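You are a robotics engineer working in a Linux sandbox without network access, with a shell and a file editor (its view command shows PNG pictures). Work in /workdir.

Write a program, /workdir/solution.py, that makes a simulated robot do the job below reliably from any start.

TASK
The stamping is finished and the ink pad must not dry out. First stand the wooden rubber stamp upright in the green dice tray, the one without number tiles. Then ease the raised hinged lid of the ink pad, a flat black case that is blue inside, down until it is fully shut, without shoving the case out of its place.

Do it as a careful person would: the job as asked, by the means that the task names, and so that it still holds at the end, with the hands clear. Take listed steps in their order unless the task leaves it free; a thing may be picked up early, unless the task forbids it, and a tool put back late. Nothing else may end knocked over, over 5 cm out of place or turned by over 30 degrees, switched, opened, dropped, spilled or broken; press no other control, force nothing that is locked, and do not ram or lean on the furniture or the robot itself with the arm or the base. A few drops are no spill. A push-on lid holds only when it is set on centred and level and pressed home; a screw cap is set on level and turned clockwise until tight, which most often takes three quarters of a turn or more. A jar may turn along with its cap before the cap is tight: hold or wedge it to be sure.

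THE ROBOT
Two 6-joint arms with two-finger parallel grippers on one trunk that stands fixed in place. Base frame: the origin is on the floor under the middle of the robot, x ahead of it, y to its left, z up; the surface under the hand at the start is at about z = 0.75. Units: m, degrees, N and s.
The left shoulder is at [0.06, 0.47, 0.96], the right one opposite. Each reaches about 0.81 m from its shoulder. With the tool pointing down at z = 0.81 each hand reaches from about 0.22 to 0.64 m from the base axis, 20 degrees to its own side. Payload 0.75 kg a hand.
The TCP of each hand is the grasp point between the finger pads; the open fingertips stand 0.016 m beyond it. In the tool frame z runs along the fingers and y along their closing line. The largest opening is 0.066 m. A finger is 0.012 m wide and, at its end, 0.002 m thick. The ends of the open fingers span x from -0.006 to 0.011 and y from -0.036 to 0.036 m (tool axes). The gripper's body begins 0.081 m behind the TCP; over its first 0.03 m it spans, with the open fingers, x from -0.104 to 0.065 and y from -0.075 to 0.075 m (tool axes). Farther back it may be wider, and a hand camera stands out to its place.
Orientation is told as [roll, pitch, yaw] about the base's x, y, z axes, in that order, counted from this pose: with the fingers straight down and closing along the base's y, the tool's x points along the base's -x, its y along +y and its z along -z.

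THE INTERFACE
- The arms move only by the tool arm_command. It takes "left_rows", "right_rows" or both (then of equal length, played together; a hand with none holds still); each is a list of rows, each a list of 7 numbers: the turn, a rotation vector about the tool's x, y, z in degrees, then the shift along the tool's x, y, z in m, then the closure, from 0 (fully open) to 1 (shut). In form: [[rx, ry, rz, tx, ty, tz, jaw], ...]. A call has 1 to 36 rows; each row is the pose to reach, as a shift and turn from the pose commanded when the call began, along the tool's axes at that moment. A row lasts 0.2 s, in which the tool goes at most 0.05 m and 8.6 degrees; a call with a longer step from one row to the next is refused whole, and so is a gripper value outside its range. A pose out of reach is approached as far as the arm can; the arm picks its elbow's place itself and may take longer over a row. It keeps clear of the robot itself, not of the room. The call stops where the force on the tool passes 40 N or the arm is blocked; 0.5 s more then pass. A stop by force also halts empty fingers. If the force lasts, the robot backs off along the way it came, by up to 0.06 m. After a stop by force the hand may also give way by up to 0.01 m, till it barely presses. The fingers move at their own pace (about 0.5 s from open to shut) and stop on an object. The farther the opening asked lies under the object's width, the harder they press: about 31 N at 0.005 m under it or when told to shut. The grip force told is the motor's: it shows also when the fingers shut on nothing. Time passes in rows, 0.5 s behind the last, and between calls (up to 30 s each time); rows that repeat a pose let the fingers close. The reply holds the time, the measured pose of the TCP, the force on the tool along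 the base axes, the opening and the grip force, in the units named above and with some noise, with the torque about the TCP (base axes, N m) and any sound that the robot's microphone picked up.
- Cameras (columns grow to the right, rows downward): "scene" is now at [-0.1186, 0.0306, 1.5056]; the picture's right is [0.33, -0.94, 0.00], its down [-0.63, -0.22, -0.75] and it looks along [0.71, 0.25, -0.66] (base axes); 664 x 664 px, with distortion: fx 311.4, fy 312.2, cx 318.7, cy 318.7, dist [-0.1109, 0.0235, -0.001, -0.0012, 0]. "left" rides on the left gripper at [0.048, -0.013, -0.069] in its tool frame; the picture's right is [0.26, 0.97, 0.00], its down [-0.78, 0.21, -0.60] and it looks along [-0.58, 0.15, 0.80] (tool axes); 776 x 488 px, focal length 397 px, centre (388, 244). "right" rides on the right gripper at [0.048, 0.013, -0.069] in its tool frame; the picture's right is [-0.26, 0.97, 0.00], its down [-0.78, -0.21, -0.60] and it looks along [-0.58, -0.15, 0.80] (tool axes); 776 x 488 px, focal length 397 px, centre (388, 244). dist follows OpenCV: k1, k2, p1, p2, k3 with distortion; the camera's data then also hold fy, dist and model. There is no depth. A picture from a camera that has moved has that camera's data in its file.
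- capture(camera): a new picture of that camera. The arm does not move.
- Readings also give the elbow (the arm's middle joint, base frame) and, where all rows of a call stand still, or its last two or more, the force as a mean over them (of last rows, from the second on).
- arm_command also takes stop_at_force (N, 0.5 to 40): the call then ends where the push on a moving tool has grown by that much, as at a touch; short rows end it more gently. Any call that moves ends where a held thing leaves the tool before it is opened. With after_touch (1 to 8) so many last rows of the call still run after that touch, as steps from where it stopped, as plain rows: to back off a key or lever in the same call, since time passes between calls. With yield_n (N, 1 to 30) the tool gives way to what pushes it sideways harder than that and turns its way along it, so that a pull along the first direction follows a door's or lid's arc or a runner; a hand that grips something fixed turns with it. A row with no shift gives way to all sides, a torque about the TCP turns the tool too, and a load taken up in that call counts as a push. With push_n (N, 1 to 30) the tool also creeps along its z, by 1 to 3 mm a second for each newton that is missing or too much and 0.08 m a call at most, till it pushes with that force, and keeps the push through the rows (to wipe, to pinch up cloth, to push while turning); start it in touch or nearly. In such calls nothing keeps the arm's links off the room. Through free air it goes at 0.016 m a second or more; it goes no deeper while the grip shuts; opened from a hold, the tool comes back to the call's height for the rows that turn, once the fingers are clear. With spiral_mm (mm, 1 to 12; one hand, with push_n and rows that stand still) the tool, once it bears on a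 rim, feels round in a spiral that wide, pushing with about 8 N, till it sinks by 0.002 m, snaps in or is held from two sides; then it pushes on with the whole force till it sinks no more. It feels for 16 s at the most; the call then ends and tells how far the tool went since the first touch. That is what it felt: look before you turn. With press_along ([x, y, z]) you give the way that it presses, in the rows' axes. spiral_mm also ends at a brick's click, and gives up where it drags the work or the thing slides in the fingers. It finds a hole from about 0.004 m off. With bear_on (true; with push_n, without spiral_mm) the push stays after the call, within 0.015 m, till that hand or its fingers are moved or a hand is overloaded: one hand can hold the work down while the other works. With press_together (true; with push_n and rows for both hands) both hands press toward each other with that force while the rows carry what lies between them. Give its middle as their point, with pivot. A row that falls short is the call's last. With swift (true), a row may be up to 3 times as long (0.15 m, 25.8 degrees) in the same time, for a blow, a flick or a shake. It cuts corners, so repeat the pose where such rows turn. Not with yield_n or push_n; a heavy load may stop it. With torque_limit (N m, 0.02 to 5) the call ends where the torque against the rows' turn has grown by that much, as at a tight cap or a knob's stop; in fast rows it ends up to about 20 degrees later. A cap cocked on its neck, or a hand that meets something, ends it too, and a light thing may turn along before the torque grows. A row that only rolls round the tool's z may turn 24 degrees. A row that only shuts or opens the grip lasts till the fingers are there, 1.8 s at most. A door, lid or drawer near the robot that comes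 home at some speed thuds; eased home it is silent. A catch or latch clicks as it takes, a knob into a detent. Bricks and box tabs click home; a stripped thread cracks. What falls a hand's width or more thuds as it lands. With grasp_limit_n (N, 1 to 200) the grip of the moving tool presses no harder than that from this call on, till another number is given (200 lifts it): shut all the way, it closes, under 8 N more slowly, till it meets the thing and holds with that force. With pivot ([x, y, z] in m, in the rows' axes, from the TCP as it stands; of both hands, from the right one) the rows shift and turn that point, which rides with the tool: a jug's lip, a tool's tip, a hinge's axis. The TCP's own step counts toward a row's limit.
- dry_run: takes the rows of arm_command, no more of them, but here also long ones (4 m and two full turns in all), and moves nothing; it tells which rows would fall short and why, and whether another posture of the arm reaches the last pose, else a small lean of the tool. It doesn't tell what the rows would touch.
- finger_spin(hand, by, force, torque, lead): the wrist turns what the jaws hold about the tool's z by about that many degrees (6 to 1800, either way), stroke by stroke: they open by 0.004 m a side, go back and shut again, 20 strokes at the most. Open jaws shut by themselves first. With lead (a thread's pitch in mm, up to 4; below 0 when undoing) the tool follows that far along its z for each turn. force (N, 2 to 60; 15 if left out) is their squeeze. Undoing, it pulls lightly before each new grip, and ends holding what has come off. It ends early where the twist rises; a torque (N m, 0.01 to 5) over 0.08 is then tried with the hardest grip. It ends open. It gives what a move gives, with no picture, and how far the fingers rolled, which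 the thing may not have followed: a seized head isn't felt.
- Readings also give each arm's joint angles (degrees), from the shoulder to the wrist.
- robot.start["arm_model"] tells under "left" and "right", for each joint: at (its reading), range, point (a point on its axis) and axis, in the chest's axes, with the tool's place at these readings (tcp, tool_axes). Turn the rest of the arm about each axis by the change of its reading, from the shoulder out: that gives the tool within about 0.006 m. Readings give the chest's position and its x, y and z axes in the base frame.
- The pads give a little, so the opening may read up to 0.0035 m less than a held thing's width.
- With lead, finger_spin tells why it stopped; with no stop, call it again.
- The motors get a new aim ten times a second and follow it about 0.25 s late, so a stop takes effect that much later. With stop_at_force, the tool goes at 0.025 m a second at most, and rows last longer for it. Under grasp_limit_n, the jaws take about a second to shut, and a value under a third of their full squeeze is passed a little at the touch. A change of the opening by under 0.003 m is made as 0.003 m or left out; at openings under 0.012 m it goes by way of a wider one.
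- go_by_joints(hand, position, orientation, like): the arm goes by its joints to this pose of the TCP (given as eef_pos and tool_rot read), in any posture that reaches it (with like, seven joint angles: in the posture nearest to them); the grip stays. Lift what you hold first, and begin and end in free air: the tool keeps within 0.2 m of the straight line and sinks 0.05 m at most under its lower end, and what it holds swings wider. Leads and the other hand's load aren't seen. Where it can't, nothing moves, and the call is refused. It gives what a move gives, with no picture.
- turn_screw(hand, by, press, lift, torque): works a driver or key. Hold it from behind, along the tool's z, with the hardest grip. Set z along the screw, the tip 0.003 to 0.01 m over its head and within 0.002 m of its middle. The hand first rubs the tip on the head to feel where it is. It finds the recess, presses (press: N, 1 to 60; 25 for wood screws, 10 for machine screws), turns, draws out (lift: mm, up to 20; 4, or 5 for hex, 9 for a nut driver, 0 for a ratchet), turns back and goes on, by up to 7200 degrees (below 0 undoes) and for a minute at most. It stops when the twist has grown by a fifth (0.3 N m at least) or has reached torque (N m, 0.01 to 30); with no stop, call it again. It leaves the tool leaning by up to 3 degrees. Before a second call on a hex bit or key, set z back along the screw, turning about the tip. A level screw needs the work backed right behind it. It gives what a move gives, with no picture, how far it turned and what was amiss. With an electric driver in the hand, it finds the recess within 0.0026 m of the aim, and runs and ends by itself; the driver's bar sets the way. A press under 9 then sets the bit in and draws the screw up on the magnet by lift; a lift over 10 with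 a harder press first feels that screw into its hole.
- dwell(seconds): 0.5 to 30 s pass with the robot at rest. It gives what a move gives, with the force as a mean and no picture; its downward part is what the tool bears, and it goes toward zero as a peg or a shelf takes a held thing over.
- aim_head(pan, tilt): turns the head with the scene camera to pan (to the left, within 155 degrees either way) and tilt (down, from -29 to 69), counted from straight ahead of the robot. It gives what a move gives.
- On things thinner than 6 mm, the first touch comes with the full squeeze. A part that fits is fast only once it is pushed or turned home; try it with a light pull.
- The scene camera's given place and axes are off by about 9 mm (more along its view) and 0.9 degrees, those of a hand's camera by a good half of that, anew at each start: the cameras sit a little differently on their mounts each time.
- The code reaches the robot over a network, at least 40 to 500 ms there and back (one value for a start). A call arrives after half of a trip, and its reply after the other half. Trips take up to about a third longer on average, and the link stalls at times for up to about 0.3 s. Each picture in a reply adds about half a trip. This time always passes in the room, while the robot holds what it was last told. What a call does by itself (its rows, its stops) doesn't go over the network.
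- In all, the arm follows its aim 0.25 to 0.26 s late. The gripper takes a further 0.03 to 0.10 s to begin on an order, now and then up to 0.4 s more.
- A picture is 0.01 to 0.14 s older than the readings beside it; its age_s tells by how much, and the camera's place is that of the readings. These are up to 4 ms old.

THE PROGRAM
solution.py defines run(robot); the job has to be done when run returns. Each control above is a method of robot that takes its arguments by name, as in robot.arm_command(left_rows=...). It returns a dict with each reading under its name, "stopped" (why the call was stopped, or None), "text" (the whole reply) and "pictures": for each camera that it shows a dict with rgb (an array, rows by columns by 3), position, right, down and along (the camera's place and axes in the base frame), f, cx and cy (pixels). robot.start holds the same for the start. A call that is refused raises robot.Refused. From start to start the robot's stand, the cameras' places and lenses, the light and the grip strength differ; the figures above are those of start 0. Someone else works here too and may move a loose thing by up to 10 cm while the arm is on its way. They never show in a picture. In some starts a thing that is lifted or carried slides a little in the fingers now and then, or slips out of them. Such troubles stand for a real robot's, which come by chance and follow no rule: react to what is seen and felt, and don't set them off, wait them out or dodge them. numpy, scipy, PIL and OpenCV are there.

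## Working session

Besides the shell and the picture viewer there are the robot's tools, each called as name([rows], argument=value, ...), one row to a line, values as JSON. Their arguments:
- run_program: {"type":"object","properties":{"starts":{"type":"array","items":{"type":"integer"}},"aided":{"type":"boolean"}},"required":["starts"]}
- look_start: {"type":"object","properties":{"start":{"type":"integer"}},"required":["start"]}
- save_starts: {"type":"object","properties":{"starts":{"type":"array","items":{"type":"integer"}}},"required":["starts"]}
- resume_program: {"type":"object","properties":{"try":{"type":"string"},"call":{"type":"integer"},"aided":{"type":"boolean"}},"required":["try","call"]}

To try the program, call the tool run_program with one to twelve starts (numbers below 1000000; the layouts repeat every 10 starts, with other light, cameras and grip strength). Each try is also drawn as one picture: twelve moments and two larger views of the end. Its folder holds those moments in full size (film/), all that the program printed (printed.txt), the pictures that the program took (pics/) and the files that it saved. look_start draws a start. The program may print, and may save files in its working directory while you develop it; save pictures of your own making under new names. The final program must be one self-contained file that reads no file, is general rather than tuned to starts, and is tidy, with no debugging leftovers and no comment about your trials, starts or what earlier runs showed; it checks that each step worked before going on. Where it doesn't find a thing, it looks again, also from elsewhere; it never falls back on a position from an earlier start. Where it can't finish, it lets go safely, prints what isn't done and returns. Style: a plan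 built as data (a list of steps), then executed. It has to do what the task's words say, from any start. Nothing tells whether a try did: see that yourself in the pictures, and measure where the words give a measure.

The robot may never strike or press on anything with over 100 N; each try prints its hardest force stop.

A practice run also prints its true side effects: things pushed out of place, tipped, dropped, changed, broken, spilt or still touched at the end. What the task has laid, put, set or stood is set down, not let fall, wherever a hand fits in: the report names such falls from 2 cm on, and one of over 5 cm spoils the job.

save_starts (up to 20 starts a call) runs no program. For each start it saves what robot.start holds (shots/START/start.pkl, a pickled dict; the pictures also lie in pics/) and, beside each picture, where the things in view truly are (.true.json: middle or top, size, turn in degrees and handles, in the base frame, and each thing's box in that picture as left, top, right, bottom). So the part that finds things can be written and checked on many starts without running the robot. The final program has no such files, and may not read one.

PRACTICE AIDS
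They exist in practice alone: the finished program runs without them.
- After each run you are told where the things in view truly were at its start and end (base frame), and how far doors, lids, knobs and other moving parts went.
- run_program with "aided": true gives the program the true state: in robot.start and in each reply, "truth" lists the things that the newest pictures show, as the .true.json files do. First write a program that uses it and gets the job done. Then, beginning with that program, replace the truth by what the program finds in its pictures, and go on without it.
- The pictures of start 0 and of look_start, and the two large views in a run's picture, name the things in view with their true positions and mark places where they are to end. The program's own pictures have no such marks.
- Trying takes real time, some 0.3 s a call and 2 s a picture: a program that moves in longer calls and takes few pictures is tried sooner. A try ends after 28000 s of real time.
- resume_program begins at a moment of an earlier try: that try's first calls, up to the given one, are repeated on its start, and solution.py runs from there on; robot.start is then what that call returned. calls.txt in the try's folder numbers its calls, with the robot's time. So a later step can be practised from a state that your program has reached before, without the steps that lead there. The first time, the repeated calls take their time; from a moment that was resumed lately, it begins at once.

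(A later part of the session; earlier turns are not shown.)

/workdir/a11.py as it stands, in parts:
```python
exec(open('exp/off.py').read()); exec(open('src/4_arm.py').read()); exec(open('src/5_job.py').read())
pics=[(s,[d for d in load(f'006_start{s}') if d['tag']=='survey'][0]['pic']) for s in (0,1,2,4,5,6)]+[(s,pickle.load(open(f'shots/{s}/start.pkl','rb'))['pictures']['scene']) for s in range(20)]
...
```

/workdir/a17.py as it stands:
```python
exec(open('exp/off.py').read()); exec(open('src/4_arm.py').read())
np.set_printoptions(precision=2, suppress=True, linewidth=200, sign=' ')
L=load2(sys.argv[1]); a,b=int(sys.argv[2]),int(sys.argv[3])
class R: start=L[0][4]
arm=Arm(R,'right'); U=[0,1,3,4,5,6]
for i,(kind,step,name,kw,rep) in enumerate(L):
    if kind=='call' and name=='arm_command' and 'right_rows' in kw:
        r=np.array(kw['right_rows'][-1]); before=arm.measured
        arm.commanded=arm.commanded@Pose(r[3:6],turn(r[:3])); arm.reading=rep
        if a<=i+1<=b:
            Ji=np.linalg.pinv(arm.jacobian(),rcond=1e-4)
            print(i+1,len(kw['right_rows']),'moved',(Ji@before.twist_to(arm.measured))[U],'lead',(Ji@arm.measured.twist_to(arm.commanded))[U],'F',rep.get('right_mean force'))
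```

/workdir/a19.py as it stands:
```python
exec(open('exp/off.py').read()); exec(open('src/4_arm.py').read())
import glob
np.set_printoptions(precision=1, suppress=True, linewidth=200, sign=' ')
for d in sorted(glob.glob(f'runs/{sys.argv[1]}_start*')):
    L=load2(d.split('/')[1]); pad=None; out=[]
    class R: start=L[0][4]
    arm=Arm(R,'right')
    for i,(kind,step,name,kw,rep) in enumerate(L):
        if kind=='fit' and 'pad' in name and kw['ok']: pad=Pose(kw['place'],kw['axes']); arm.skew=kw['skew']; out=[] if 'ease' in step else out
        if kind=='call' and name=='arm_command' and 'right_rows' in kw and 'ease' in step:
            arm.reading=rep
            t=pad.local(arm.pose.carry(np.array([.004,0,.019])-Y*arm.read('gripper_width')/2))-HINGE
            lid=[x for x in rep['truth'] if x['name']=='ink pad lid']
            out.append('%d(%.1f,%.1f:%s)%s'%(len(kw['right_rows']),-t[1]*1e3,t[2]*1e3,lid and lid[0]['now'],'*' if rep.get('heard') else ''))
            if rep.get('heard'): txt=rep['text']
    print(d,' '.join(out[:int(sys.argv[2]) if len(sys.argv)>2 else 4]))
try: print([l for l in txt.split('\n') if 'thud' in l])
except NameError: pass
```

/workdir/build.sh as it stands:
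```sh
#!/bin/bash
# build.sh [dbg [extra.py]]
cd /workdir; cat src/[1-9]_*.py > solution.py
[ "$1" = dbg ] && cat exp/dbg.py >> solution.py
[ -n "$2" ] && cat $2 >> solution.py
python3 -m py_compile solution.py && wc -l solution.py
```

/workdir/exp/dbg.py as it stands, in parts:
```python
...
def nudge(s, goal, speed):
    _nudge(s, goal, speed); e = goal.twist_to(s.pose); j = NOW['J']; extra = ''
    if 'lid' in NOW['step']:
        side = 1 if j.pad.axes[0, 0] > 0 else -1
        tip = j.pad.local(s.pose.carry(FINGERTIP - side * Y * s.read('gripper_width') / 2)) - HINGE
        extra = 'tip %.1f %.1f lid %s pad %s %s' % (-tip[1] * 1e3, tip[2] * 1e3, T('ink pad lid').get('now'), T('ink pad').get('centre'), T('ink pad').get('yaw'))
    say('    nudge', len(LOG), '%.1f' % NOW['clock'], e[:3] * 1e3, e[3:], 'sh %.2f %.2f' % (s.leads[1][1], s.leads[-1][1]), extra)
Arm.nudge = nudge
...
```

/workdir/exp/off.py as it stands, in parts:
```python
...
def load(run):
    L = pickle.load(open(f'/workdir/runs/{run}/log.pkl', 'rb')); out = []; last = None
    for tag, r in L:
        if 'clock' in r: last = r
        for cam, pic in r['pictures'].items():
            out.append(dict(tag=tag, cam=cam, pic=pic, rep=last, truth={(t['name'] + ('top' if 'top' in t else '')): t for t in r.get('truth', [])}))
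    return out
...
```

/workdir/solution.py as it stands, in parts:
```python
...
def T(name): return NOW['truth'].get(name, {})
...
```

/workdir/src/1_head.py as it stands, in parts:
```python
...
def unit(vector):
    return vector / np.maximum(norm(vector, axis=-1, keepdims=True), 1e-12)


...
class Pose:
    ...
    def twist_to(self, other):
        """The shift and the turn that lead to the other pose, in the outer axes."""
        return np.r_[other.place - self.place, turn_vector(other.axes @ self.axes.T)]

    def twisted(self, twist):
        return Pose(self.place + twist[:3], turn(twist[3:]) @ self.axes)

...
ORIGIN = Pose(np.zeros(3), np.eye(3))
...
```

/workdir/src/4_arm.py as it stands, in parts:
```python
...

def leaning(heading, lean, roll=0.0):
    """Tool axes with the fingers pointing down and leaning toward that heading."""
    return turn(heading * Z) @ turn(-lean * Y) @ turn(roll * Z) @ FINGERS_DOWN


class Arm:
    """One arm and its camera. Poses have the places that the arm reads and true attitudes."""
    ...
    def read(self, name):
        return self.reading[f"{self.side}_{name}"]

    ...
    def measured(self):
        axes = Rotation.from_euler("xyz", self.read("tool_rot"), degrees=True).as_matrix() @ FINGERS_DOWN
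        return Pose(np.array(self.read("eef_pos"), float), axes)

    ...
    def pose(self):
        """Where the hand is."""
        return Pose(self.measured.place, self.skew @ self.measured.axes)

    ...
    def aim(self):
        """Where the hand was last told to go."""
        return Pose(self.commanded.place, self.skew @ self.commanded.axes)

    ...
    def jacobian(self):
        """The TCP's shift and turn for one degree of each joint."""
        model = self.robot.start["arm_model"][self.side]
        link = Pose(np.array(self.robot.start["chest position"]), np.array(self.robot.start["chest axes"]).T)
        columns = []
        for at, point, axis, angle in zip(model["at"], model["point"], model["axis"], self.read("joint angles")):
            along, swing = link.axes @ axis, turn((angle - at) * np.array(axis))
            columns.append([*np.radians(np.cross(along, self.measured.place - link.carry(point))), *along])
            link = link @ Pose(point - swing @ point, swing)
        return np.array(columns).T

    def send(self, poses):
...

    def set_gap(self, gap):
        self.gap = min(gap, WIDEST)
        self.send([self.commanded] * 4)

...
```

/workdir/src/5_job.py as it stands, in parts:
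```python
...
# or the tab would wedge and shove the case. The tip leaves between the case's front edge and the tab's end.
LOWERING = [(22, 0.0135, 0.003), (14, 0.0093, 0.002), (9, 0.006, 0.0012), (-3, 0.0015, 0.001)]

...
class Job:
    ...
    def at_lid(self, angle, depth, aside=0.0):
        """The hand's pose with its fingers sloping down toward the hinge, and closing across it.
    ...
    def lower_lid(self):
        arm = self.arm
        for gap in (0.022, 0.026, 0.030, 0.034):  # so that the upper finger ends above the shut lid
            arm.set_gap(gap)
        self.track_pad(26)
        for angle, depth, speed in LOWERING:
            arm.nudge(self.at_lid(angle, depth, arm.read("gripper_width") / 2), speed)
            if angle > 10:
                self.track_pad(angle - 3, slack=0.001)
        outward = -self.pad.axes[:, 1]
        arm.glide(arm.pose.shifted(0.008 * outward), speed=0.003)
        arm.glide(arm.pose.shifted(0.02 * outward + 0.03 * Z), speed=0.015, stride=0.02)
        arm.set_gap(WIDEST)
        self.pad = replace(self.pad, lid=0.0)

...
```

```bash
cd /workdir && python3 - <<'EOF'
import pickle, numpy as np
L=pickle.load(open('runs/015_start23/log2.pkl','rb'))
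rows=L[120][3]['right_rows']
open('solution.py','w').write('''
import numpy as np
from scipy.spatial.transform import Rotation as R
ROWS=np.array(%r)
def run(robot):
    Rc=np.eye(3); pc=np.zeros(3); out=[]; p0=np.array(robot.start['right_eef_pos'])
    for k in range(0,36,2):
        rows=[]
        for r in ROWS[k:k+2]:
            Rr=R.from_rotvec(r[:3],degrees=True).as_matrix()
            rows.append([*R.from_matrix(Rc.T@Rr).as_rotvec(degrees=True),*(Rc.T@(r[3:6]-pc)),r[6]])
        Rc,pc=Rr,r[3:6]
        rep=robot.arm_command(right_rows=np.array(rows).tolist())
        d=(np.array(rep['right_eef_pos'])-p0)*1e3
        out.append('%%.1f,%%.1f,%%.1f:%%s%%s'%%(*d,[t['now'] for t in rep['truth'] if t['name']=='ink pad lid'][0],'*' if rep.get('heard') else ''))
    print(' | '.join(out))
'''%rows)
EOF
```

```text
(no output)
```

resume_program(try="015_start23", call=103, aided=true)

```text
start 23: the program ran to its end; ended at 220 s after 18 calls; force stops 0; side effects: none; picture: runs/017_start23/film.png
truly, at the start (base frame, m): rubber stamp middle [0.37, -0.09, 0.801], turned 0.0 degrees; dice tray top [0.4, 0.12, 0.756], turned -2.0 degrees; ink pad lid middle [0.37, -0.036, 0.792], turned to 111.3 degrees (shut 0.0, open 150.0); dice tray middle [0.4, 0.12, 0.769], turned 0.0 degrees; ink pad middle [0.37, -0.09, 0.756], turned 0.0 degrees; blue die middle [0.662, 0.108, 0.759], turned -86.0 degrees; blue die middle [0.661, 0.127, 0.759], turned -83.0 degrees; pen cap middle [0.651, 0.224, 0.756], turned 77.0 degrees; folded card leaf middle [0.651, 0.253, 0.764], turned to 0.6 degrees (shut -50.0, open 120.0)
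truly, at the end (base frame, m): rubber stamp middle [0.413, 0.121, 0.795], turned 9.0 degrees; dice tray top [0.4, 0.12, 0.756], turned -2.0 degrees; ink pad lid middle [0.37, -0.09, 0.764], turned to -0.0 degrees (shut 0.0, open 150.0); ink pad middle [0.37, -0.09, 0.756], turned 0.0 degrees; dice tray middle [0.4, 0.12, 0.769], turned 0.0 degrees; blue die middle [0.662, 0.108, 0.759], turned -86.0 degrees; card box tongue middle [0.744, -0.136, 0.769], turned to -7.0 degrees (shut 0.0, open 95.0); blue die middle [0.661, 0.127, 0.759], turned -83.0 degrees; card box middle [0.774, -0.177, 0.76], turned -144.0 degrees; pen cap middle [0.651, 0.224, 0.756], turned 77.0 degrees; dice tower middle [0.38, -0.56, 0.865], turned -90.0 degrees
truly, parts that move: ink pad lid turns from 0 (shut) to 150 (open) degrees: 111.3 at the start, -0 to 111.3 on the way, -0 at the end; folded card leaf turns from -50 (shut) to 120 (open) degrees: 0.6 at the start, 0.6 to 0.6 on the way, 0.6 at the end; card box right tab turns from 90 (shut) to 95 (open) degrees: 80 at the start, 80 to 80 on the way, 80 at the end; card box tongue turns from 0 (shut) to 95 (open) degrees: -7 at the start, -7 to -7 on the way, -7 at the end
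-0.2,-0.2,-0.4:8.0 | -0.1,-0.5,-0.7:7.6 | -0.5,-0.8,-1.4:7.0 | -0.5,-0.8,-1.7:6.7 | -0.6,-1.0,-1.9:6.4 | -0.6,-1.0,-2.1:6.2 | -0.7,-1.2,-2.4:5.8 | -0.5,-1.1,-2.9:5.3 | -0.7,-1.3,-3.2:4.9 | -0.7,-1.6,-4.2:4.2 | -0.8,-1.8,-4.5:3.7 | -0.8,-1.9,-4.7:3.4 | -1.0,-2.0,-5.0:3.0 | -0.7,-2.0,-5.7:2.3 | -0.8,-2.2,-5.9:1.9 | -0.9,-2.4,-6.2:1.5 | -1.0,-2.6,-6.5:0.9 | -1.4,-3.7,-8.2:-0.0
```

```bash
cd /workdir && cat > exp/e12.py <<'EOF'

import pickle
def run(robot):
    np.set_printoptions(precision=2, suppress=True, linewidth=200, sign=' ')
    L = pickle.load(open('/workdir/runs/015_start23/log2.pkl', 'rb')) if False else None
    st = robot.start
    st.setdefault('arm_model', MODEL)
    arm = Arm.__new__(Arm); arm.robot, arm.side, arm.reading = robot, 'right', st
    arm.commanded = ORIGIN; arm.gap = .034; out = []
    def step(rows, tag):
        before = arm.measured
        arm.reading = robot.arm_command(right_rows=rows)
        tw = before.twist_to(arm.measured)
        out.append('%s %s %s %s %s' % (tag, tw[:3] * 1e3, (np.linalg.pinv(arm.jacobian(), rcond=1e-4) @ tw)[[0, 1, 3, 4, 5, 6]], arm.read('joint angles'), arm.read('wrist_force')))
    j = 1 - .034 / .066
    for k in range(10): step([[0, 0, 0, 0, 0, 0, j]], 'still')
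    step([[0, 0, 0, 0, 0, -.01, j], [0, 0, 0, 0, 0, -.02, j], [0, 0, 0, 0, 0, -.03, j]], 'up')
    for k in range(3): step([[0, 0, 0, 0, -.0014 * n, .0017 * n, j] for n in (1, 2)], 'take')
    for k in range(30): step([[0, 0, 0, 0, -.00014 * n, .00017 * n, j] for n in (1, 2)], 'slow')
    open('dbg.txt', 'w').write('\n'.join(out))
EOF
python3 - <<'EOF'
import pickle
L=pickle.load(open('/workdir/runs/015_start23/log2.pkl','rb'))
import numpy as np, json
m=L[0][4]['arm_model']
open('/workdir/exp/e12.py','a').write('MODEL = '+repr(json.loads(json.dumps(m,default=lambda a:a.tolist())))+'\n')
EOF
./build.sh no exp/e12.py
```

```text
992 solution.py
```

resume_program(try="015_start23", call=103)

```text
start 23: the program ran to its end; ended at 245 s after 44 calls; force stops 0; side effects: none; picture: runs/018_start23/film.png
truly, at the start (base frame, m): rubber stamp middle [0.37, -0.09, 0.801], turned 0.0 degrees; dice tray top [0.4, 0.12, 0.756], turned -2.0 degrees; ink pad lid middle [0.37, -0.036, 0.792], turned to 111.3 degrees (shut 0.0, open 150.0); dice tray middle [0.4, 0.12, 0.769], turned 0.0 degrees; ink pad middle [0.37, -0.09, 0.756], turned 0.0 degrees; blue die middle [0.662, 0.108, 0.759], turned -86.0 degrees; blue die middle [0.661, 0.127, 0.759], turned -83.0 degrees; pen cap middle [0.651, 0.224, 0.756], turned 77.0 degrees; folded card leaf middle [0.651, 0.253, 0.764], turned to 0.6 degrees (shut -50.0, open 120.0)
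truly, at the end (base frame, m): rubber stamp middle [0.413, 0.121, 0.795], turned 9.0 degrees; dice tray top [0.4, 0.12, 0.756], turned -2.0 degrees; ink pad lid middle [0.37, -0.09, 0.764], turned to -0.0 degrees (shut 0.0, open 150.0); ink pad middle [0.37, -0.09, 0.756], turned 0.0 degrees; dice tray middle [0.4, 0.12, 0.769], turned 0.0 degrees; card box tongue middle [0.744, -0.136, 0.769], turned to -7.0 degrees (shut 0.0, open 95.0); blue die middle [0.662, 0.108, 0.759], turned -86.0 degrees; blue die middle [0.661, 0.127, 0.759], turned -83.0 degrees; card box middle [0.774, -0.177, 0.76], turned -144.0 degrees; dice tower middle [0.38, -0.56, 0.865], turned -90.0 degrees
truly, parts that move: ink pad lid turns from 0 (shut) to 150 (open) degrees: 111.3 at the start, -0 to 111.3 on the way, -0 at the end; folded card leaf turns from -50 (shut) to 120 (open) degrees: 0.6 at the start, 0.6 to 0.6 on the way, 0.6 at the end; card box tongue turns from 0 (shut) to 95 (open) degrees: -7 at the start, -7 to -7 on the way, -7 at the end
```

```bash
cd /workdir && cat runs/018*/dbg.txt | tr -s ' ' | sed 's/ 0.0,//'
```

```text
still [-0.2 -0.2 -0.3] [ 0.01 -0.01 0.11 0.09 -0.12 -0.01] [39.5, 31.6, 105.6, 41.0, 32.8, 4.7] [2.8, 1.8, 6.7]
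still [-0.1 -0.2 -0.2] [ 0.02 0. 0. -0.18 -0.01 0.17] [39.5, 31.6, 105.7, 41.0, 32.8, 4.7] [1.7, 1.2, 5.9]
still [-0.1 0. -0.3] [ 0.01 0.03 0.02 0.05 -0.04 -0.05] [39.5, 31.6, 105.7, 41.0, 32.8, 4.7] [1.9, 1.1, 4.9]
still [-0.1 -0.2 -0.2] [-0.01 0. 0.05 0.06 -0.04 -0.08] [39.5, 31.6, 105.7, 41.0, 32.8, 4.7] [1.0, 0.8, 4.7]
still [ 0. -0.1 -0.2] [-0.04 0.05 -0.05 0.02 0.1 -0.01] [39.5, 31.6, 105.7, 41.0, 32.8, 4.7] [1.7, 1.4, 4.4]
still [ 0. -0.3 -0.3] [ 0. 0.02 -0. -0.16 -0.01 0.13] [39.5, 31.6, 105.8, 41.0, 32.7, 4.7] [1.6, 1.3, 4.3]
still [-0.1 -0.1 -0.1] [-0. -0. 0.04 0.03 -0.02 -0.04] [39.5, 31.7, 105.8, 41.0, 32.7, 4.7] [-0.2, 0.6, 4.3]
still [ 0. -0.1 -0.2] [-0.01 0.02 0.02 0.04 -0.02 -0.05] [39.5, 31.7, 105.8, 41.0, 32.7, 4.7] [0.1, 0.5, 5.5]
still [-0.1 -0.1 -0.2] [ 0.01 -0.01 0.07 0.06 -0.1 0.03] [39.5, 31.7, 105.8, 41.1, 32.7, 4.7] [0.6, 0.6, 4.5]
still [ 0. -0.1 0. ] [-0.01 -0.01 0.02 0.01 -0. -0.02] [39.5, 31.7, 105.8, 41.1, 32.7, 4.7] [0.5, 0.3, 4.2]
up [ -1.8 -14.3 11.8] [-1.28 -2.53 1.22 -2.96 2.66 2.07] [38.2, 29.1, 107.2, 38.0, 35.2, 6.9] [11.1, 8.6, -8.9]
take [-0.1 -0.8 0.7] [-0.13 -0.16 0.16 0.18 0.09 -0.35] [38.1, 28.9, 107.4, 38.2, 35.2, 6.5] [11.0, 9.3, -4.0]
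take [ 0.6 -0.1 -0.1] [-0.08 -0.06 0.27 0.66 -0.47 -0.95] [38.0, 28.9, 107.6, 38.9, 34.8, 5.5] [8.4, 6.6, -0.2]
take [ 1.7 -0.6 -0.1] [-0.25 -0. 0.2 0.85 -0.43 -1.18] [37.8, 28.9, 107.8, 39.6, 34.4, 4.6] [5.2, 3.2, 3.1]
slow [-0.2 -0.5 -0.5] [ 0.01 -0. 0.11 -0.09 -0.12 0.13] [37.8, 28.9, 107.9, 39.6, 34.3, 4.6] [5.8, 4.3, 2.5]
slow [ 0.1 0.1 0.1] [ 0. 0. -0.04 -0.03 0.02 0.04] [37.8, 28.9, 107.9, 39.6, 34.3, 4.5] [2.6, 2.9, 3.7]
slow [-0.1 -0.1 -0.1] [-0. -0. 0.04 0.03 -0.02 -0.04] [37.7, 28.9, 107.9, 39.7, 34.3, 4.5] [3.3, 3.4, 3.9]
slow [-0.1 -0.1 -0.2] [-0. 0.01 0.04 0.04 -0.03 -0.06] [37.7, 28.9, 108.0, 39.7, 34.2, 4.4] [2.1, 2.4, 3.0]
slow [-0.1 -0.2 -0.2] [-0.01 0. 0.05 0.05 -0.04 -0.07] [37.7, 28.9, 108.0, 39.7, 34.2, 4.4] [2.5, 1.9, 2.3]
slow [ 0.4 0.2 0. ] [-0.02 0.02 0. 0.19 -0.1 -0.23] [37.7, 28.9, 108.0, 39.9, 34.1, 4.1] [2.7, 2.1, 4.7]
slow [-0.1 -0.1 -0.5] [-0. 0.05 0.04 0.09 -0.07 -0.11] [37.7, 29.0, 108.0, 39.9, 34.1, 4.1] [2.0, 0.8, 3.7]
slow [-0.1 -0.1 -0.1] [-0. -0. 0.04 0.03 -0.02 -0.04] [37.7, 29.0, 108.1, 39.9, 34.0, 4.1] [1.2, 0.9, 4.1]
slow [-0.1 -0.1 -0.2] [-0. 0.01 0.04 0.04 -0.03 -0.06] [37.7, 29.0, 108.1, 40.0, 34.0, 4.0] [1.0, 0.7, 4.8]
slow [ 0.4 0.2 0. ] [-0.02 0.02 0. 0.19 -0.1 -0.23] [37.7, 29.0, 108.1, 40.2, 33.9, 3.8] [0.7, 1.3, 5.6]
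slow [ 0.2 -0.6 -0.3] [-0.09 0.01 0.06 0.07 -0.02 -0.16] [37.6, 29.0, 108.1, 40.2, 33.9, 3.6] [2.2, 1.7, 5.2]
slow [-0.1 -0.2 -0.2] [-0.01 0. 0.05 0.05 -0.04 -0.08] [37.6, 29.0, 108.2, 40.2, 33.8, 3.6] [0.5, 1.9, 5.6]
slow [ 0.4 0.2 -0.1] [-0.01 0.02 0.03 0.22 -0.18 -0.16] [37.6, 29.0, 108.2, 40.5, 33.7, 3.5] [1.1, 0.2, 6.3]
slow [-0.1 -0.1 -0.2] [-0.02 0.03 0.01 0.03 0.03 -0.14] [37.6, 29.1, 108.2, 40.5, 33.7, 3.3] [2.4, 1.2, 6.2]
slow [-0.1 -0.3 -0.1] [-0.03 -0.02 0.07 0.05 -0.02 -0.08] [37.6, 29.1, 108.3, 40.5, 33.7, 3.3] [2.2, 1.4, 6.0]
slow [ 0. -0.1 -0.2] [-0.01 0.02 0.02 0.04 -0.02 -0.05] [37.5, 29.1, 108.3, 40.6, 33.6, 3.1] [2.4, 1.8, 5.6]
slow [-0.1 -0.2 -0.3] [-0.01 0.02 0.05 0.07 -0.05 -0.09] [37.5, 29.1, 108.3, 40.6, 33.6, 3.1] [1.9, 1.7, 6.4]
slow [ 0.5 -0.5 -0.9] [-0.11 0.15 -0.05 0.11 0.02 -0.1 ] [37.4, 29.2, 108.4, 40.7, 33.6, 3.0] [0.3, -0.2, 6.4]
slow [-0.1 -0.1 -0.5] [ 0.03 0.05 -0.01 -0.14 -0.04 0.13] [37.4, 29.2, 108.4, 40.8, 33.5, 3.0] [0.6, 0.4, 5.5]
slow [-0.2 -0.2 -0.3] [-0.04 0. 0.12 0.31 -0.08 -0.34] [37.4, 29.3, 108.4, 40.9, 33.5, 2.9] [1.3, 0.3, 5.9]
slow [-0.1 -0.1 -0.5] [ 0.03 0.05 -0.01 -0.14 -0.04 0.13] [37.4, 29.3, 108.4, 40.9, 33.4, 2.8] [0.5, -0.1, 6.0]
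slow [ 0. 0.2 -0.3] [ 0.02 0.06 -0.03 0.03 -0.03 -0.01] [37.4, 29.4, 108.5, 41.0, 33.3, 2.7] [0.4, 0.1, 5.0]
slow [ 0. -0.1 -0.5] [-0.01 0.06 0.02 0.08 -0.06 -0.11] [37.4, 29.4, 108.5, 41.1, 33.3, 2.6] [0.7, 1.0, 5.6]
slow [-0.1 -0.1 -0.4] [-0. 0.04 0.04 0.08 -0.06 -0.09] [37.4, 29.5, 108.5, 41.1, 33.2, 2.5] [0.2, 0.3, 5.7]
slow [-0.3 -0.2 -1.1] [-0.02 0.14 0.03 0.18 -0.03 -0.19] [37.4, 29.6, 108.5, 41.2, 33.2, 2.5] [-2.4, -0.9, 5.7]
slow [ 0. -0.1 -0.1] [ 0. -0.01 0.05 0.03 -0.08 -0.17] [37.4, 29.6, 108.5, 41.2, 33.2, 2.4] [-1.2, -0.5, 5.4]
slow [ 0. -0.1 -0.5] [-0.01 0.06 0.02 0.08 -0.06 -0.11] [37.4, 29.7, 108.5, 41.3, 33.1, 2.1] [-0.9, -0.3, 5.1]
slow [ 0. -0.1 -0.2] [-0.01 0.02 0.02 0.04 -0.02 -0.05] [37.4, 29.7, 108.5, 41.3, 33.1, 2.1] [-1.9, -0.5, 5.8]
slow [ 0. 0. -0.6] [-0. 0.08 0. 0.09 -0.07 -0.11] [37.4, 29.8, 108.6, 41.5, 33.1, 2.0] [-1.5, -1.3, 4.9]
slow [ 0.7 -0.3 -0.2] [-0.12 0.06 -0.01 0.23 -0.03 -0.45] [37.3, 29.8, 108.6, 41.6, 33.0, 1.6] [1.3, -0.4, 5.3]
```

```bash
cd /workdir && python3 - <<'EOF'
s=open('src/4_arm.py').read()
s=s.replace('''

def leaning(''','''CREEPING = [1, 3]  # the shoulder and the elbow


def leaning(''',1)
s=s.replace('''    def set_gap(self''','''    def creep(self, goal, free):
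        """Go to a near place with no jerk at all, drifting as it may along the free direction.

        A sliding joint jerks at each step of its motor's aim. Led by less than its friction, it only creeps.
        """
        forth, back = self.leads[1][CREEPING], self.leads[-1][CREEPING]
        course = unit(np.cross(free, np.cross(goal.place - self.pose.place, free)))
        for _ in range(20):
            rest, jacobian = goal.place - self.pose.place, self.jacobian()
            if rest @ course < 0.0004:
                return
            change = np.linalg.solve(np.column_stack([jacobian[:3, CREEPING], free]), rest)[:2]
            needed = (forth + back) / 2 + 0.35 * (forth - back) * change / np.abs(change).max()
            lead = np.linalg.pinv(jacobian, rcond=1e-4) @ self.measured.twist_to(self.commanded)
            self.send([self.commanded.twisted(jacobian[:, CREEPING] @ (needed - lead[CREEPING]))] * 15)

    def set_gap(self''',1)
open('src/4_arm.py','w').write(s)
s=open('src/5_job.py').read()
s=s.replace("(9, 0.006, 0.0012), (-3, 0.0015, 0.001)]","(9.5, 0.0062, 0.0012)]\nLANDING = [(6, 0.0045), (2, 0.0035), (-2, 0.0022)]")
s=s.replace('''        outward = -self.pad.axes[:, 1]
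''','''        for angle, depth in LANDING:
            arm.creep(self.at_lid(angle, depth, arm.read("gripper_width") / 2), free=self.pad.axes[:, 0])
        outward = -self.pad.axes[:, 1]
''')
open('src/5_job.py','w').write(s)
s=open('exp/dbg.py').read()
s=s.replace("'sh %.2f %.2f' % (s.leads[1][1], s.leads[-1][1])","'sh %.2f %.2f el %.2f %.2f' % (s.leads[1][1], s.leads[-1][1], s.leads[1][3], s.leads[-1][3])")
open('exp/dbg.py','w').write(s)
EOF
./build.sh dbg
```

```text
1055 solution.py
```

run_program(starts=[23,29,30,22], aided=true)

```text
start 23: the program ran to its end; ended at 435 s after 173 calls; force stops 0; side effects: none; picture: runs/019_start23/film.png
truly, at the start (base frame, m): rubber stamp middle [0.37, -0.09, 0.801], turned 0.0 degrees; dice tray top [0.4, 0.12, 0.756], turned -2.0 degrees; ink pad lid middle [0.37, -0.036, 0.792], turned to 111.3 degrees (shut 0.0, open 150.0); dice tray middle [0.4, 0.12, 0.769], turned 0.0 degrees; ink pad middle [0.37, -0.09, 0.756], turned 0.0 degrees; blue die middle [0.662, 0.108, 0.759], turned -86.0 degrees; blue die middle [0.661, 0.127, 0.759], turned -83.0 degrees; pen cap middle [0.651, 0.224, 0.756], turned 77.0 degrees; folded card leaf middle [0.651, 0.253, 0.764], turned to 0.6 degrees (shut -50.0, open 120.0)
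truly, at the end (base frame, m): rubber stamp middle [0.41, 0.128, 0.795], turned 10.0 degrees; dice tray top [0.4, 0.12, 0.756], turned -2.0 degrees; ink pad lid middle [0.371, -0.087, 0.764], turned to -0.0 degrees (shut 0.0, open 150.0); ink pad middle [0.371, -0.087, 0.756], turned 1.0 degrees; dice tray middle [0.4, 0.12, 0.769], turned 0.0 degrees; blue die middle [0.662, 0.108, 0.759], turned -86.0 degrees; blue die middle [0.661, 0.127, 0.759], turned -83.0 degrees; card box right tab middle [0.724, -0.156, 0.76], turned to 80.0 degrees (shut 90.0, open 95.0); card box tongue middle [0.744, -0.136, 0.769], turned to -7.0 degrees (shut 0.0, open 95.0); card box flap middle [0.743, -0.135, 0.758], turned to 37.0 degrees (shut 0.0, open 90.0)
truly, parts that move: ink pad lid turns from 0 (shut) to 150 (open) degrees: 111.3 at the start, -0 to 111.4 on the way, -0 at the end; folded card leaf turns from -50 (shut) to 120 (open) degrees: 0.6 at the start, 0.6 to 0.6 on the way, 0.6 at the end; card box right tab turns from 90 (shut) to 95 (open) degrees: 80 at the start, 80 to 80 on the way, 80 at the end; card box tongue turns from 0 (shut) to 95 (open) degrees: -7 at the start, -7 to -7 on the way, -7 at the end; card box flap turns from 0 (shut) to 90 (open) degrees: 37 at the start, 37 to 37 on the way, 37 at the end
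# heard ease the lid down thud 294.2
The stamp stands in the tray and the ink pad is shut.

start 29: the program ran to its end; ended at 474 s after 174 calls; force stops 0; side effects: none; picture: runs/019_start29/film.png
truly, at the start (base frame, m): rubber stamp middle [0.32, -0.09, 0.801], turned 0.0 degrees; dice tray top [0.35, 0.12, 0.756], turned -2.0 degrees; ink pad lid middle [0.32, -0.036, 0.792], turned to 111.3 degrees (shut 0.0, open 150.0); dice tray middle [0.35, 0.12, 0.769], turned 0.0 degrees; ink pad middle [0.32, -0.09, 0.756], turned 0.0 degrees; blue die middle [0.611, 0.127, 0.759], turned -82.0 degrees; blue die middle [0.612, 0.108, 0.759], turned -85.0 degrees; dice tower middle [0.33, -0.56, 0.865], turned -90.0 degrees; pen cap middle [0.6, 0.224, 0.756], turned 77.0 degrees; folded card leaf middle [0.601, 0.253, 0.764], turned to 0.6 degrees (shut -50.0, open 120.0); card box right tab middle [0.674, -0.156, 0.76], turned to 80.0 degrees (shut 90.0, open 95.0); folded card middle [0.608, 0.251, 0.75], turned -104.0 degrees; card box tongue middle [0.694, -0.136, 0.769], turned to -7.0 degrees (shut 0.0, open 95.0); black sketch pen middle [0.609, 0.281, 0.755], turned 77.0 degrees; card box flap middle [0.693, -0.135, 0.758], turned to 37.0 degrees (shut 0.0, open 90.0)
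truly, at the end (base frame, m): rubber stamp middle [0.382, 0.13, 0.795], turned 9.0 degrees; dice tray top [0.35, 0.12, 0.756], turned -2.0 degrees; ink pad lid middle [0.321, -0.085, 0.764], turned to -0.0 degrees (shut 0.0, open 150.0); ink pad middle [0.321, -0.084, 0.756], turned 1.0 degrees; dice tray middle [0.35, 0.12, 0.769], turned 0.0 degrees; blue die middle [0.612, 0.108, 0.759], turned -85.0 degrees; blue die middle [0.611, 0.127, 0.759], turned -82.0 degrees; card box right tab middle [0.674, -0.156, 0.76], turned to 80.0 degrees (shut 90.0, open 95.0); card box tongue middle [0.694, -0.136, 0.769], turned to -7.0 degrees (shut 0.0, open 95.0); card box flap middle [0.693, -0.135, 0.758], turned to 37.0 degrees (shut 0.0, open 90.0)
truly, parts that move: ink pad lid turns from 0 (shut) to 150 (open) degrees: 111.3 at the start, -0 to 111.4 on the way, -0 at the end; folded card leaf turns from -50 (shut) to 120 (open) degrees: 0.6 at the start, 0.6 to 0.6 on the way, 0.6 at the end; card box right tab turns from 90 (shut) to 95 (open) degrees: 80 at the start, 80 to 80 on the way, 80 at the end; card box tongue turns from 0 (shut) to 95 (open) degrees: -7 at the start, -7 to -7 on the way, -7 at the end; card box flap turns from 0 (shut) to 90 (open) degrees: 37 at the start, 37 to 37 on the way, 37 at the end
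# heard ease the lid down thud 294.4
The stamp stands in the tray and the ink pad is shut.

start 30: the program ran to its end; ended at 325 s after 143 calls; force stops 0; side effects: none; picture: runs/019_start30/film.png
truly, at the start (base frame, m): rubber stamp middle [0.37, -0.04, 0.801], turned 0.0 degrees; dice tray top [0.4, 0.17, 0.756], turned -2.0 degrees; ink pad lid middle [0.37, 0.014, 0.792], turned to 111.3 degrees (shut 0.0, open 150.0); dice tray middle [0.4, 0.17, 0.769], turned 0.0 degrees; ink pad middle [0.37, -0.04, 0.756], turned 0.0 degrees; blue die middle [0.662, 0.158, 0.759], turned -86.0 degrees; blue die middle [0.661, 0.177, 0.759], turned -83.0 degrees; pen cap middle [0.651, 0.274, 0.756], turned 77.0 degrees; folded card leaf middle [0.651, 0.303, 0.764], turned to 0.6 degrees (shut -50.0, open 120.0); folded card middle [0.658, 0.301, 0.75], turned -104.0 degrees
truly, at the end (base frame, m): rubber stamp middle [0.367, 0.16, 0.795], turned 6.0 degrees; dice tray top [0.4, 0.17, 0.756], turned -2.0 degrees; ink pad lid middle [0.37, -0.039, 0.764], turned to -0.0 degrees (shut 0.0, open 150.0); ink pad middle [0.37, -0.039, 0.756], turned 0.0 degrees; dice tray middle [0.4, 0.17, 0.769], turned 0.0 degrees; blue die middle [0.662, 0.158, 0.759], turned -86.0 degrees; blue die middle [0.661, 0.177, 0.759], turned -83.0 degrees; card box right tab middle [0.724, -0.106, 0.76], turned to 80.0 degrees (shut 90.0, open 95.0); card box tongue middle [0.744, -0.086, 0.769], turned to -7.0 degrees (shut 0.0, open 95.0); card box flap middle [0.743, -0.085, 0.758], turned to 37.0 degrees (shut 0.0, open 90.0)
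truly, parts that move: ink pad lid turns from 0 (shut) to 150 (open) degrees: 111.3 at the start, -0 to 111.3 on the way, -0 at the end; folded card leaf turns from -50 (shut) to 120 (open) degrees: 0.6 at the start, 0.6 to 0.6 on the way, 0.6 at the end; card box right tab turns from 90 (shut) to 95 (open) degrees: 80 at the start, 80 to 80 on the way, 80 at the end; card box tongue turns from 0 (shut) to 95 (open) degrees: -7 at the start, -7 to -7 on the way, -7 at the end; card box flap turns from 0 (shut) to 90 (open) degrees: 37 at the start, 37 to 37 on the way, 37 at the end
# heard ease the lid down thud 245.6
The stamp stands in the tray and the ink pad is shut.

start 22: the program ran to its end; ended at 394 s after 159 calls; force stops 0; side effects: none; picture: runs/019_start22/film.png
truly, at the start (base frame, m): rubber stamp middle [0.37, -0.14, 0.801], turned 0.0 degrees; dice tray top [0.4, 0.07, 0.756], turned -2.0 degrees; ink pad lid middle [0.37, -0.086, 0.792], turned to 111.3 degrees (shut 0.0, open 150.0); dice tray middle [0.4, 0.07, 0.769], turned 0.0 degrees; ink pad middle [0.37, -0.14, 0.756], turned 0.0 degrees; dice tower middle [0.38, -0.61, 0.865], turned -90.0 degrees; blue die middle [0.661, 0.077, 0.759], turned -83.0 degrees; pen cap middle [0.65, 0.174, 0.756], turned 77.0 degrees; blue die middle [0.662, 0.058, 0.759], turned -86.0 degrees; folded card leaf middle [0.651, 0.203, 0.764], turned to 0.6 degrees (shut -50.0, open 120.0); folded card middle [0.658, 0.201, 0.75], turned -104.0 degrees; black sketch pen middle [0.659, 0.231, 0.755], turned 77.0 degrees; card box right tab middle [0.724, -0.206, 0.76], turned to 80.0 degrees (shut 90.0, open 95.0); card box tongue middle [0.744, -0.186, 0.769], turned to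 -7.0 degrees (shut 0.0, open 95.0); card box flap middle [0.743, -0.185, 0.758], turned to 37.0 degrees (shut 0.0, open 90.0)
truly, at the end (base frame, m): rubber stamp middle [0.424, 0.091, 0.795], turned 10.0 degrees; dice tray top [0.4, 0.07, 0.756], turned -2.0 degrees; ink pad lid middle [0.37, -0.139, 0.764], turned to -0.0 degrees (shut 0.0, open 150.0); ink pad middle [0.37, -0.138, 0.756], turned 0.0 degrees; dice tray middle [0.4, 0.07, 0.769], turned 0.0 degrees; blue die middle [0.662, 0.058, 0.759], turned -86.0 degrees; blue die middle [0.661, 0.077, 0.759], turned -83.0 degrees; card box right tab middle [0.724, -0.206, 0.76], turned to 80.0 degrees (shut 90.0, open 95.0); card box tongue middle [0.744, -0.186, 0.769], turned to -7.0 degrees (shut 0.0, open 95.0); card box flap middle [0.743, -0.185, 0.758], turned to 37.0 degrees (shut 0.0, open 90.0); pen cap middle [0.65, 0.174, 0.756], turned 77.0 degrees
truly, parts that move: ink pad lid turns from 0 (shut) to 150 (open) degrees: 111.3 at the start, -0 to 111.3 on the way, -0 at the end; folded card leaf turns from -50 (shut) to 120 (open) degrees: 0.6 at the start, 0.6 to 0.6 on the way, 0.6 at the end; card box right tab turns from 90 (shut) to 95 (open) degrees: 80 at the start, 80 to 80 on the way, 80 at the end; card box tongue turns from 0 (shut) to 95 (open) degrees: -7 at the start, -7 to -7 on the way, -7 at the end; card box flap turns from 0 (shut) to 90 (open) degrees: 37 at the start, 37 to 37 on the way, 37 at the end
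The stamp stands in the tray and the ink pad is shut.
```

```bash
cd /workdir && python3 a19.py 019 40 | sed 's/15(/(/g'; for d in runs/019_*; do sed -n '/== ease/,/== see that the lid/p' $d/dbg.txt | grep nudge | sed -n 3,4p | cut -c1-150; done
```

```text
runs/019_start22 23(74.2,6.6:7.9) (74.4,6.2:7.5) (74.5,5.7:7.0) (74.7,5.3:6.4) (75.0,4.8:5.7) (76.7,4.2:3.4) (76.7,4.1:3.2) (76.5,4.0:3.1) (76.3,3.9:3.0) (76.2,3.8:3.0) (76.1,3.7:3.0) (76.1,3.6:2.9) (76.2,3.4:2.7) (76.1,3.3:2.6) (76.1,3.1:2.4) (76.2,3.0:2.2) (76.2,2.8:2.0) (76.2,2.3:1.8) (76.1,2.1:1.7) (76.0,1.9:1.5) (75.8,1.8:1.4) (75.7,1.6:1.3) (75.7,1.5:1.1) (75.6,1.3:0.9) (75.9,1.0:0.6) (75.9,0.7:0.3) (75.8,0.6:0.2) (75.7,0.3:-0.0) (75.7,0.0:-0.0) (75.8,-0.1:-0.0) (76.2,-0.6:-0.0) (76.4,-1.1:-0.0) (76.3,-1.5:-0.0) (76.3,-1.7:-0.0) (76.4,-2.1:-0.0) (76.6,-2.4:-0.0) (76.6,-2.7:-0.0) (76.7,-3.5:-0.0) (76.8,-3.8:-0.0) (76.7,-4.0:-0.0)
runs/019_start23 24(73.3,7.2:7.6) (74.6,6.1:5.9) (74.5,6.2:5.7) (74.3,6.5:5.8) (74.0,6.6:5.8) (74.0,6.5:5.9) (73.9,6.4:5.8) (74.0,6.1:5.5) (74.0,5.7:5.2) (73.5,5.8:5.0) (73.7,5.7:4.7) (73.8,5.8:4.6) (73.9,5.7:4.5) (74.0,5.7:4.4) (73.9,5.6:4.3) (74.0,5.5:4.1) (74.0,5.5:4.0) (74.1,5.5:4.0) (74.0,5.3:3.7) (74.0,5.2:3.6) (74.2,5.2:3.3) (73.5,5.3:3.5) (73.8,4.9:2.8) (74.0,4.4:2.1) (74.4,3.8:1.3) (75.6,2.8:-0.0)* (75.3,2.9:-0.0) (74.9,3.1:-0.0) (74.7,3.1:-0.0) (74.6,2.9:-0.0) (74.6,2.8:-0.0) (74.5,2.6:-0.0) (74.6,2.2:-0.0) (74.8,2.0:-0.0) (75.0,1.7:-0.0) (75.3,1.4:-0.0) (75.5,1.1:-0.0) (75.5,0.8:-0.0) (75.5,0.3:-0.0) (75.7,-0.4:-0.0)
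runs/019_start29 21(73.5,7.7:8.6) (74.1,7.0:7.3) (74.3,6.7:6.9) (74.4,6.5:6.7) (74.4,6.4:6.7) (74.3,6.3:6.6) (74.3,6.1:6.4) (74.7,5.8:5.9) (75.1,5.4:5.4) (75.1,5.3:5.3) (74.9,5.3:5.2) (74.9,5.1:5.1) (75.3,5.0:4.2) (75.3,5.1:3.7) (74.7,5.3:3.9) (74.3,5.3:3.9) (74.3,5.2:3.8) (73.7,5.0:3.4) (74.8,4.9:2.1) (73.8,4.9:-0.0)* (75.5,4.2:-0.0) (75.9,4.1:-0.0) (75.4,4.3:-0.0) (74.8,4.4:-0.0) (73.6,4.6:-0.0) (74.0,4.2:-0.0) (74.3,3.9:-0.0) (74.5,3.8:-0.0) (74.6,3.6:-0.0) (74.7,3.3:-0.0) (74.7,3.1:-0.0) (74.7,2.9:-0.0) (74.6,2.6:-0.0) (74.8,2.2:-0.0) (75.3,1.9:-0.0) (75.5,1.6:-0.0) (75.5,1.4:-0.0) (75.4,0.9:-0.0) (75.9,0.3:-0.0) (76.1,-0.1:-0.0)
runs/019_start30 24(73.2,8.3:6.6) (73.5,7.8:5.7) (73.5,7.3:5.6) (73.7,6.8:5.0) (74.0,6.2:4.3) (74.4,5.5:3.1) (75.1,4.9:2.1) (75.1,4.0:-0.0)* (76.3,2.3:-0.0) (78.2,1.0:-0.0) (78.9,0.4:-0.0) (79.1,-0.3:-0.0) (80.3,-1.7:-0.0) (80.8,-2.4:-0.0) (81.4,-3.1:-0.0) (82.1,-4.0:-0.0) (82.6,-4.4:-0.0) (83.4,-5.0:-0.0) (83.9,-5.9:-0.0) (85.2,-6.4:-0.0) (85.8,-6.7:-0.0) (86.2,-7.7:-0.0) (86.3,-8.0:-0.0) 19(92.9,-7.4:-0.0) 11(101.9,8.1:-0.0) 11(113.3,22.8:-0.0) 4(128.8,16.1:-0.0)
['heard: thud']
    nudge 123 215.7 [-1.2 -0.6 -0.7] [-0.2  0.1  0.1] sh 0.66 -1.61 el 0.32 0.13 tip 74.2 6.6 lid 7.9 pad [0.37, -0.14, 0.756] 0.0
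    nudge 165 373.2 [2.2 1.3 1.2] [ 0.1 -0.3 -0.2] sh 0.66 -1.61 el 0.52 0.13 tip 83.9 -3.6 lid -0.0 pad [0.37, -0.138, 0.756] 0.0
    nudge 121 203.4 [-0.8  0.2 -0.1] [ 0.2 -0.1  0.1] sh 0.73 -1.43 el 0.42 -0.39 tip 73.3 7.2 lid 7.6 pad [0.37, -0.09, 0.756] 0.0
    nudge 179 414.8 [-0.4  0.3  0.6] [-0.1 -0.1 -0.2] sh 0.73 -1.27 el 0.35 -0.39 tip 84.4 -3.7 lid -0.0 pad [0.371, -0.087, 0.756] 1.0
    nudge 120 221.5 [-0.6  0.   0.4] [ 0.  -0.2 -0.3] sh 0.66 -1.40 el 0.53 -0.28 tip 73.5 7.7 lid 8.6 pad [0.32, -0.089, 0.756] 0.0
    nudge 180 452.9 [-0.1  1.1  0.1] [-0.1 -0.   0.2] sh 0.66 -1.49 el 0.69 -0.28 tip 82.8 -2.6 lid -0.0 pad [0.321, -0.084, 0.756] 1.0
    nudge 126 219.7 [0.6 0.4 1. ] [-0.   0.2  0.2] sh 0.46 -1.64 el 0.74 0.72 tip 73.2 8.3 lid 6.6 pad [0.37, -0.039, 0.756] 0.0
    nudge 149 305.3 [-0.1  1.3  0.7] [ 0.3 -0.1  0.2] sh 0.46 -1.63 el 0.76 0.72 tip 92.9 -7.4 lid -0.0 pad [0.37, -0.039, 0.756] 0.0
```

```bash
cd /workdir && python3 a17.py 019_start29 121 147 | tr -s ' ' | cut -d F -f1; python3 - <<'EOF'
import pickle
L=pickle.load(open('/workdir/runs/019_start29/log2.pkl','rb'))
for l in L[131:146]: print(l[4]['right_joint angles'], l[4]['right_eef_pos'],l[4]['right_tool_rot'])
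EOF
```

```text
121 15 moved [-0.11 0.09 0.04 0.21 -0.06 -0.33] lead [-0.13 0.27 0.16 0.23 0.12 -0.3 ] 
122 15 moved [-0.02 0.06 -0.07 -0.21 0.13 0.22] lead [-0.11 0.3 0.2 0.44 -0.01 -0.52] 
123 15 moved [-0.02 0.03 0. 0.05 -0.02 -0.07] lead [-0.09 0.32 0.1 0.39 0.01 -0.45] 
124 15 moved [-0.01 0.02 -0.02 0.01 -0. -0.02] lead [-0.08 0.33 0.11 0.38 0.01 -0.42] 
125 15 moved [-0. 0.03 -0.03 -0. 0. 0. ] lead [-0.08 0.32 0.13 0.38 0.01 -0.42] 
126 15 moved [-0. 0.03 0. 0.04 -0.02 -0.05] lead [-0.08 0.32 0.13 0.33 0.03 -0.37] 
127 15 moved [-0. -0.02 0.13 0.19 -0.05 -0.29] lead [-0.07 0.37 0.01 0.14 0.08 -0.08] 
128 15 moved [-0.01 0.05 -0.02 -0.16 0.09 0.17] lead [-0.07 0.31 0.08 0.31 -0.01 -0.25] 
129 15 moved [-0.01 0.02 -0.02 0.01 -0. -0.02] lead [-0.05 0.33 0.01 0.29 -0.01 -0.23] 
130 15 moved [ 0.02 0.02 -0.03 -0.03 0.01 0.05] lead [-0.07 0.34 0.03 0.32 -0.01 -0.28] 
131 15 moved [-0. 0.03 0. 0.04 -0.02 -0.05] lead [-0.08 0.32 0.05 0.28 0.01 -0.23] 
132 15 moved [ 0.04 0.01 -0.05 -0.55 0.05 0.54] lead [-0.11 0.34 0.12 0.82 -0.04 -0.77] 
133 15 moved [-0.03 0.03 -0.15 -0.31 0.25 0.24] lead [-0.09 0.32 0.1 1.13 -0.29 -1. ] 
134 15 moved [-0.05 0.07 -0.17 0.12 0.07 -0.14] lead [-0.04 0.28 0.13 1. -0.36 -0.87] 
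135 15 moved [ 0.02 0.05 -0.1 -0.08 0.03 0.1 ] lead [-0.06 0.3 0.3 1.08 -0.4 -0.97] 
136 15 moved [-0. 0.02 0. 0.02 -0.01 -0.02] lead [-0.06 -0.02 0.41 1.06 -0.39 -0.94] 
137 15 moved [ 0.11 -0.01 0.11 0.26 -0.32 -0.24] lead [-0.16 -0.1 0.3 0.81 -0.07 -0.72] 
138 15 moved [-0.04 -0.05 0.06 -0.4 0.13 0.37] lead [-0.13 -0.43 0.35 1.21 -0.2 -1.09] 
139 15 moved [-0.03 0.01 0.11 1.21 -0.03 -1.22] lead [-0.1 0.34 0.17 0.01 -0.16 0.13] 
140 15 moved [ 0. -0.04 0.2 -0.54 -0.04 0.9 ] lead [-0.1 -0.43 0.21 0.54 -0.12 -0.77] 
141 15 moved [ 0.04 -0. -0.05 -0.59 0.03 0.68] lead [-0.15 0.36 0.09 1.12 -0.15 -1.45] 
142 15 moved [-0.04 0.05 -0.12 0.18 0.09 -0.28] lead [-0.1 0.3 0.13 0.93 -0.24 -1.16] 
143 15 moved [ 0.01 0.08 -0.19 -0.15 0.08 0.17] lead [-0.11 0.27 0.24 1.09 -0.32 -1.33] 
144 15 moved [ 0.07 -0.01 0.08 0.69 -0.37 -0.79] lead [-0.18 0.37 0.03 0.42 0.05 -0.56] 
145 15 moved [-0.02 0.04 -0. -0.14 0.09 0.14] lead [-0.16 0.32 0.24 0.56 -0.04 -0.71] 
146 15 moved [-0.05 0.04 0.02 0.09 -0.02 -0.15] lead [-0.11 0.32 0.18 0.47 -0.02 -0.56] 
147 15 moved [ 0.02 0.03 -0.04 -0.26 0.02 0.26] lead [-0.14 0.33 0.21 0.73 -0.03 -0.82] 
[46.8, 26.7, 0.0, 115.1, 38.8, 24.2, 10.7] [0.3212, -0.1169, 0.7828] [23.7, -2.6, 1.8]
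[46.8, 26.8, 0.0, 115.0, 38.4, 24.4, 11.0] [0.3213, -0.1169, 0.7829] [23.6, -2.5, 1.9]
[46.8, 26.8, 0.0, 114.8, 38.4, 24.4, 11.0] [0.322, -0.1163, 0.7831] [23.7, -2.5, 1.9]
[46.8, 26.8, 0.0, 114.7, 38.4, 24.4, 11.0] [0.3222, -0.1159, 0.7831] [23.7, -2.5, 1.9]
[46.8, 26.9, 0.0, 114.7, 38.3, 24.4, 11.1] [0.3222, -0.1159, 0.783] [23.7, -2.5, 1.9]
[46.9, 26.9, 0.0, 114.8, 38.6, 24.2, 10.9] [0.322, -0.1154, 0.7829] [23.8, -2.7, 1.9]
[46.9, 26.8, 0.0, 114.9, 38.3, 24.2, 11.1] [0.3217, -0.1164, 0.7827] [23.6, -2.6, 1.9]
[46.9, 26.8, 0.0, 115.0, 39.3, 24.2, 10.1] [0.321, -0.1156, 0.7828] [24.0, -2.5, 2.0]
[46.9, 26.8, 0.0, 115.2, 39.0, 24.1, 10.8] [0.3204, -0.1172, 0.782] [23.7, -2.3, 1.6]
[46.9, 26.8, 0.0, 115.1, 38.4, 24.3, 11.4] [0.3205, -0.1175, 0.7819] [23.5, -2.3, 1.5]
[46.9, 26.9, 0.0, 114.9, 38.3, 24.4, 11.4] [0.3209, -0.117, 0.7821] [23.6, -2.3, 1.6]
[46.9, 26.9, 0.0, 114.8, 38.3, 24.4, 11.5] [0.3214, -0.1164, 0.7822] [23.6, -2.3, 1.6]
[46.9, 26.9, 0.0, 114.8, 38.9, 24.1, 10.8] [0.3216, -0.1153, 0.7825] [23.9, -2.6, 1.7]
[46.9, 27.0, 0.0, 114.9, 38.8, 24.1, 10.8] [0.3214, -0.1157, 0.7821] [23.8, -2.5, 1.7]
[46.9, 27.0, 0.0, 114.9, 38.8, 24.1, 10.8] [0.3216, -0.116, 0.7818] [23.8, -2.5, 1.7]
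```

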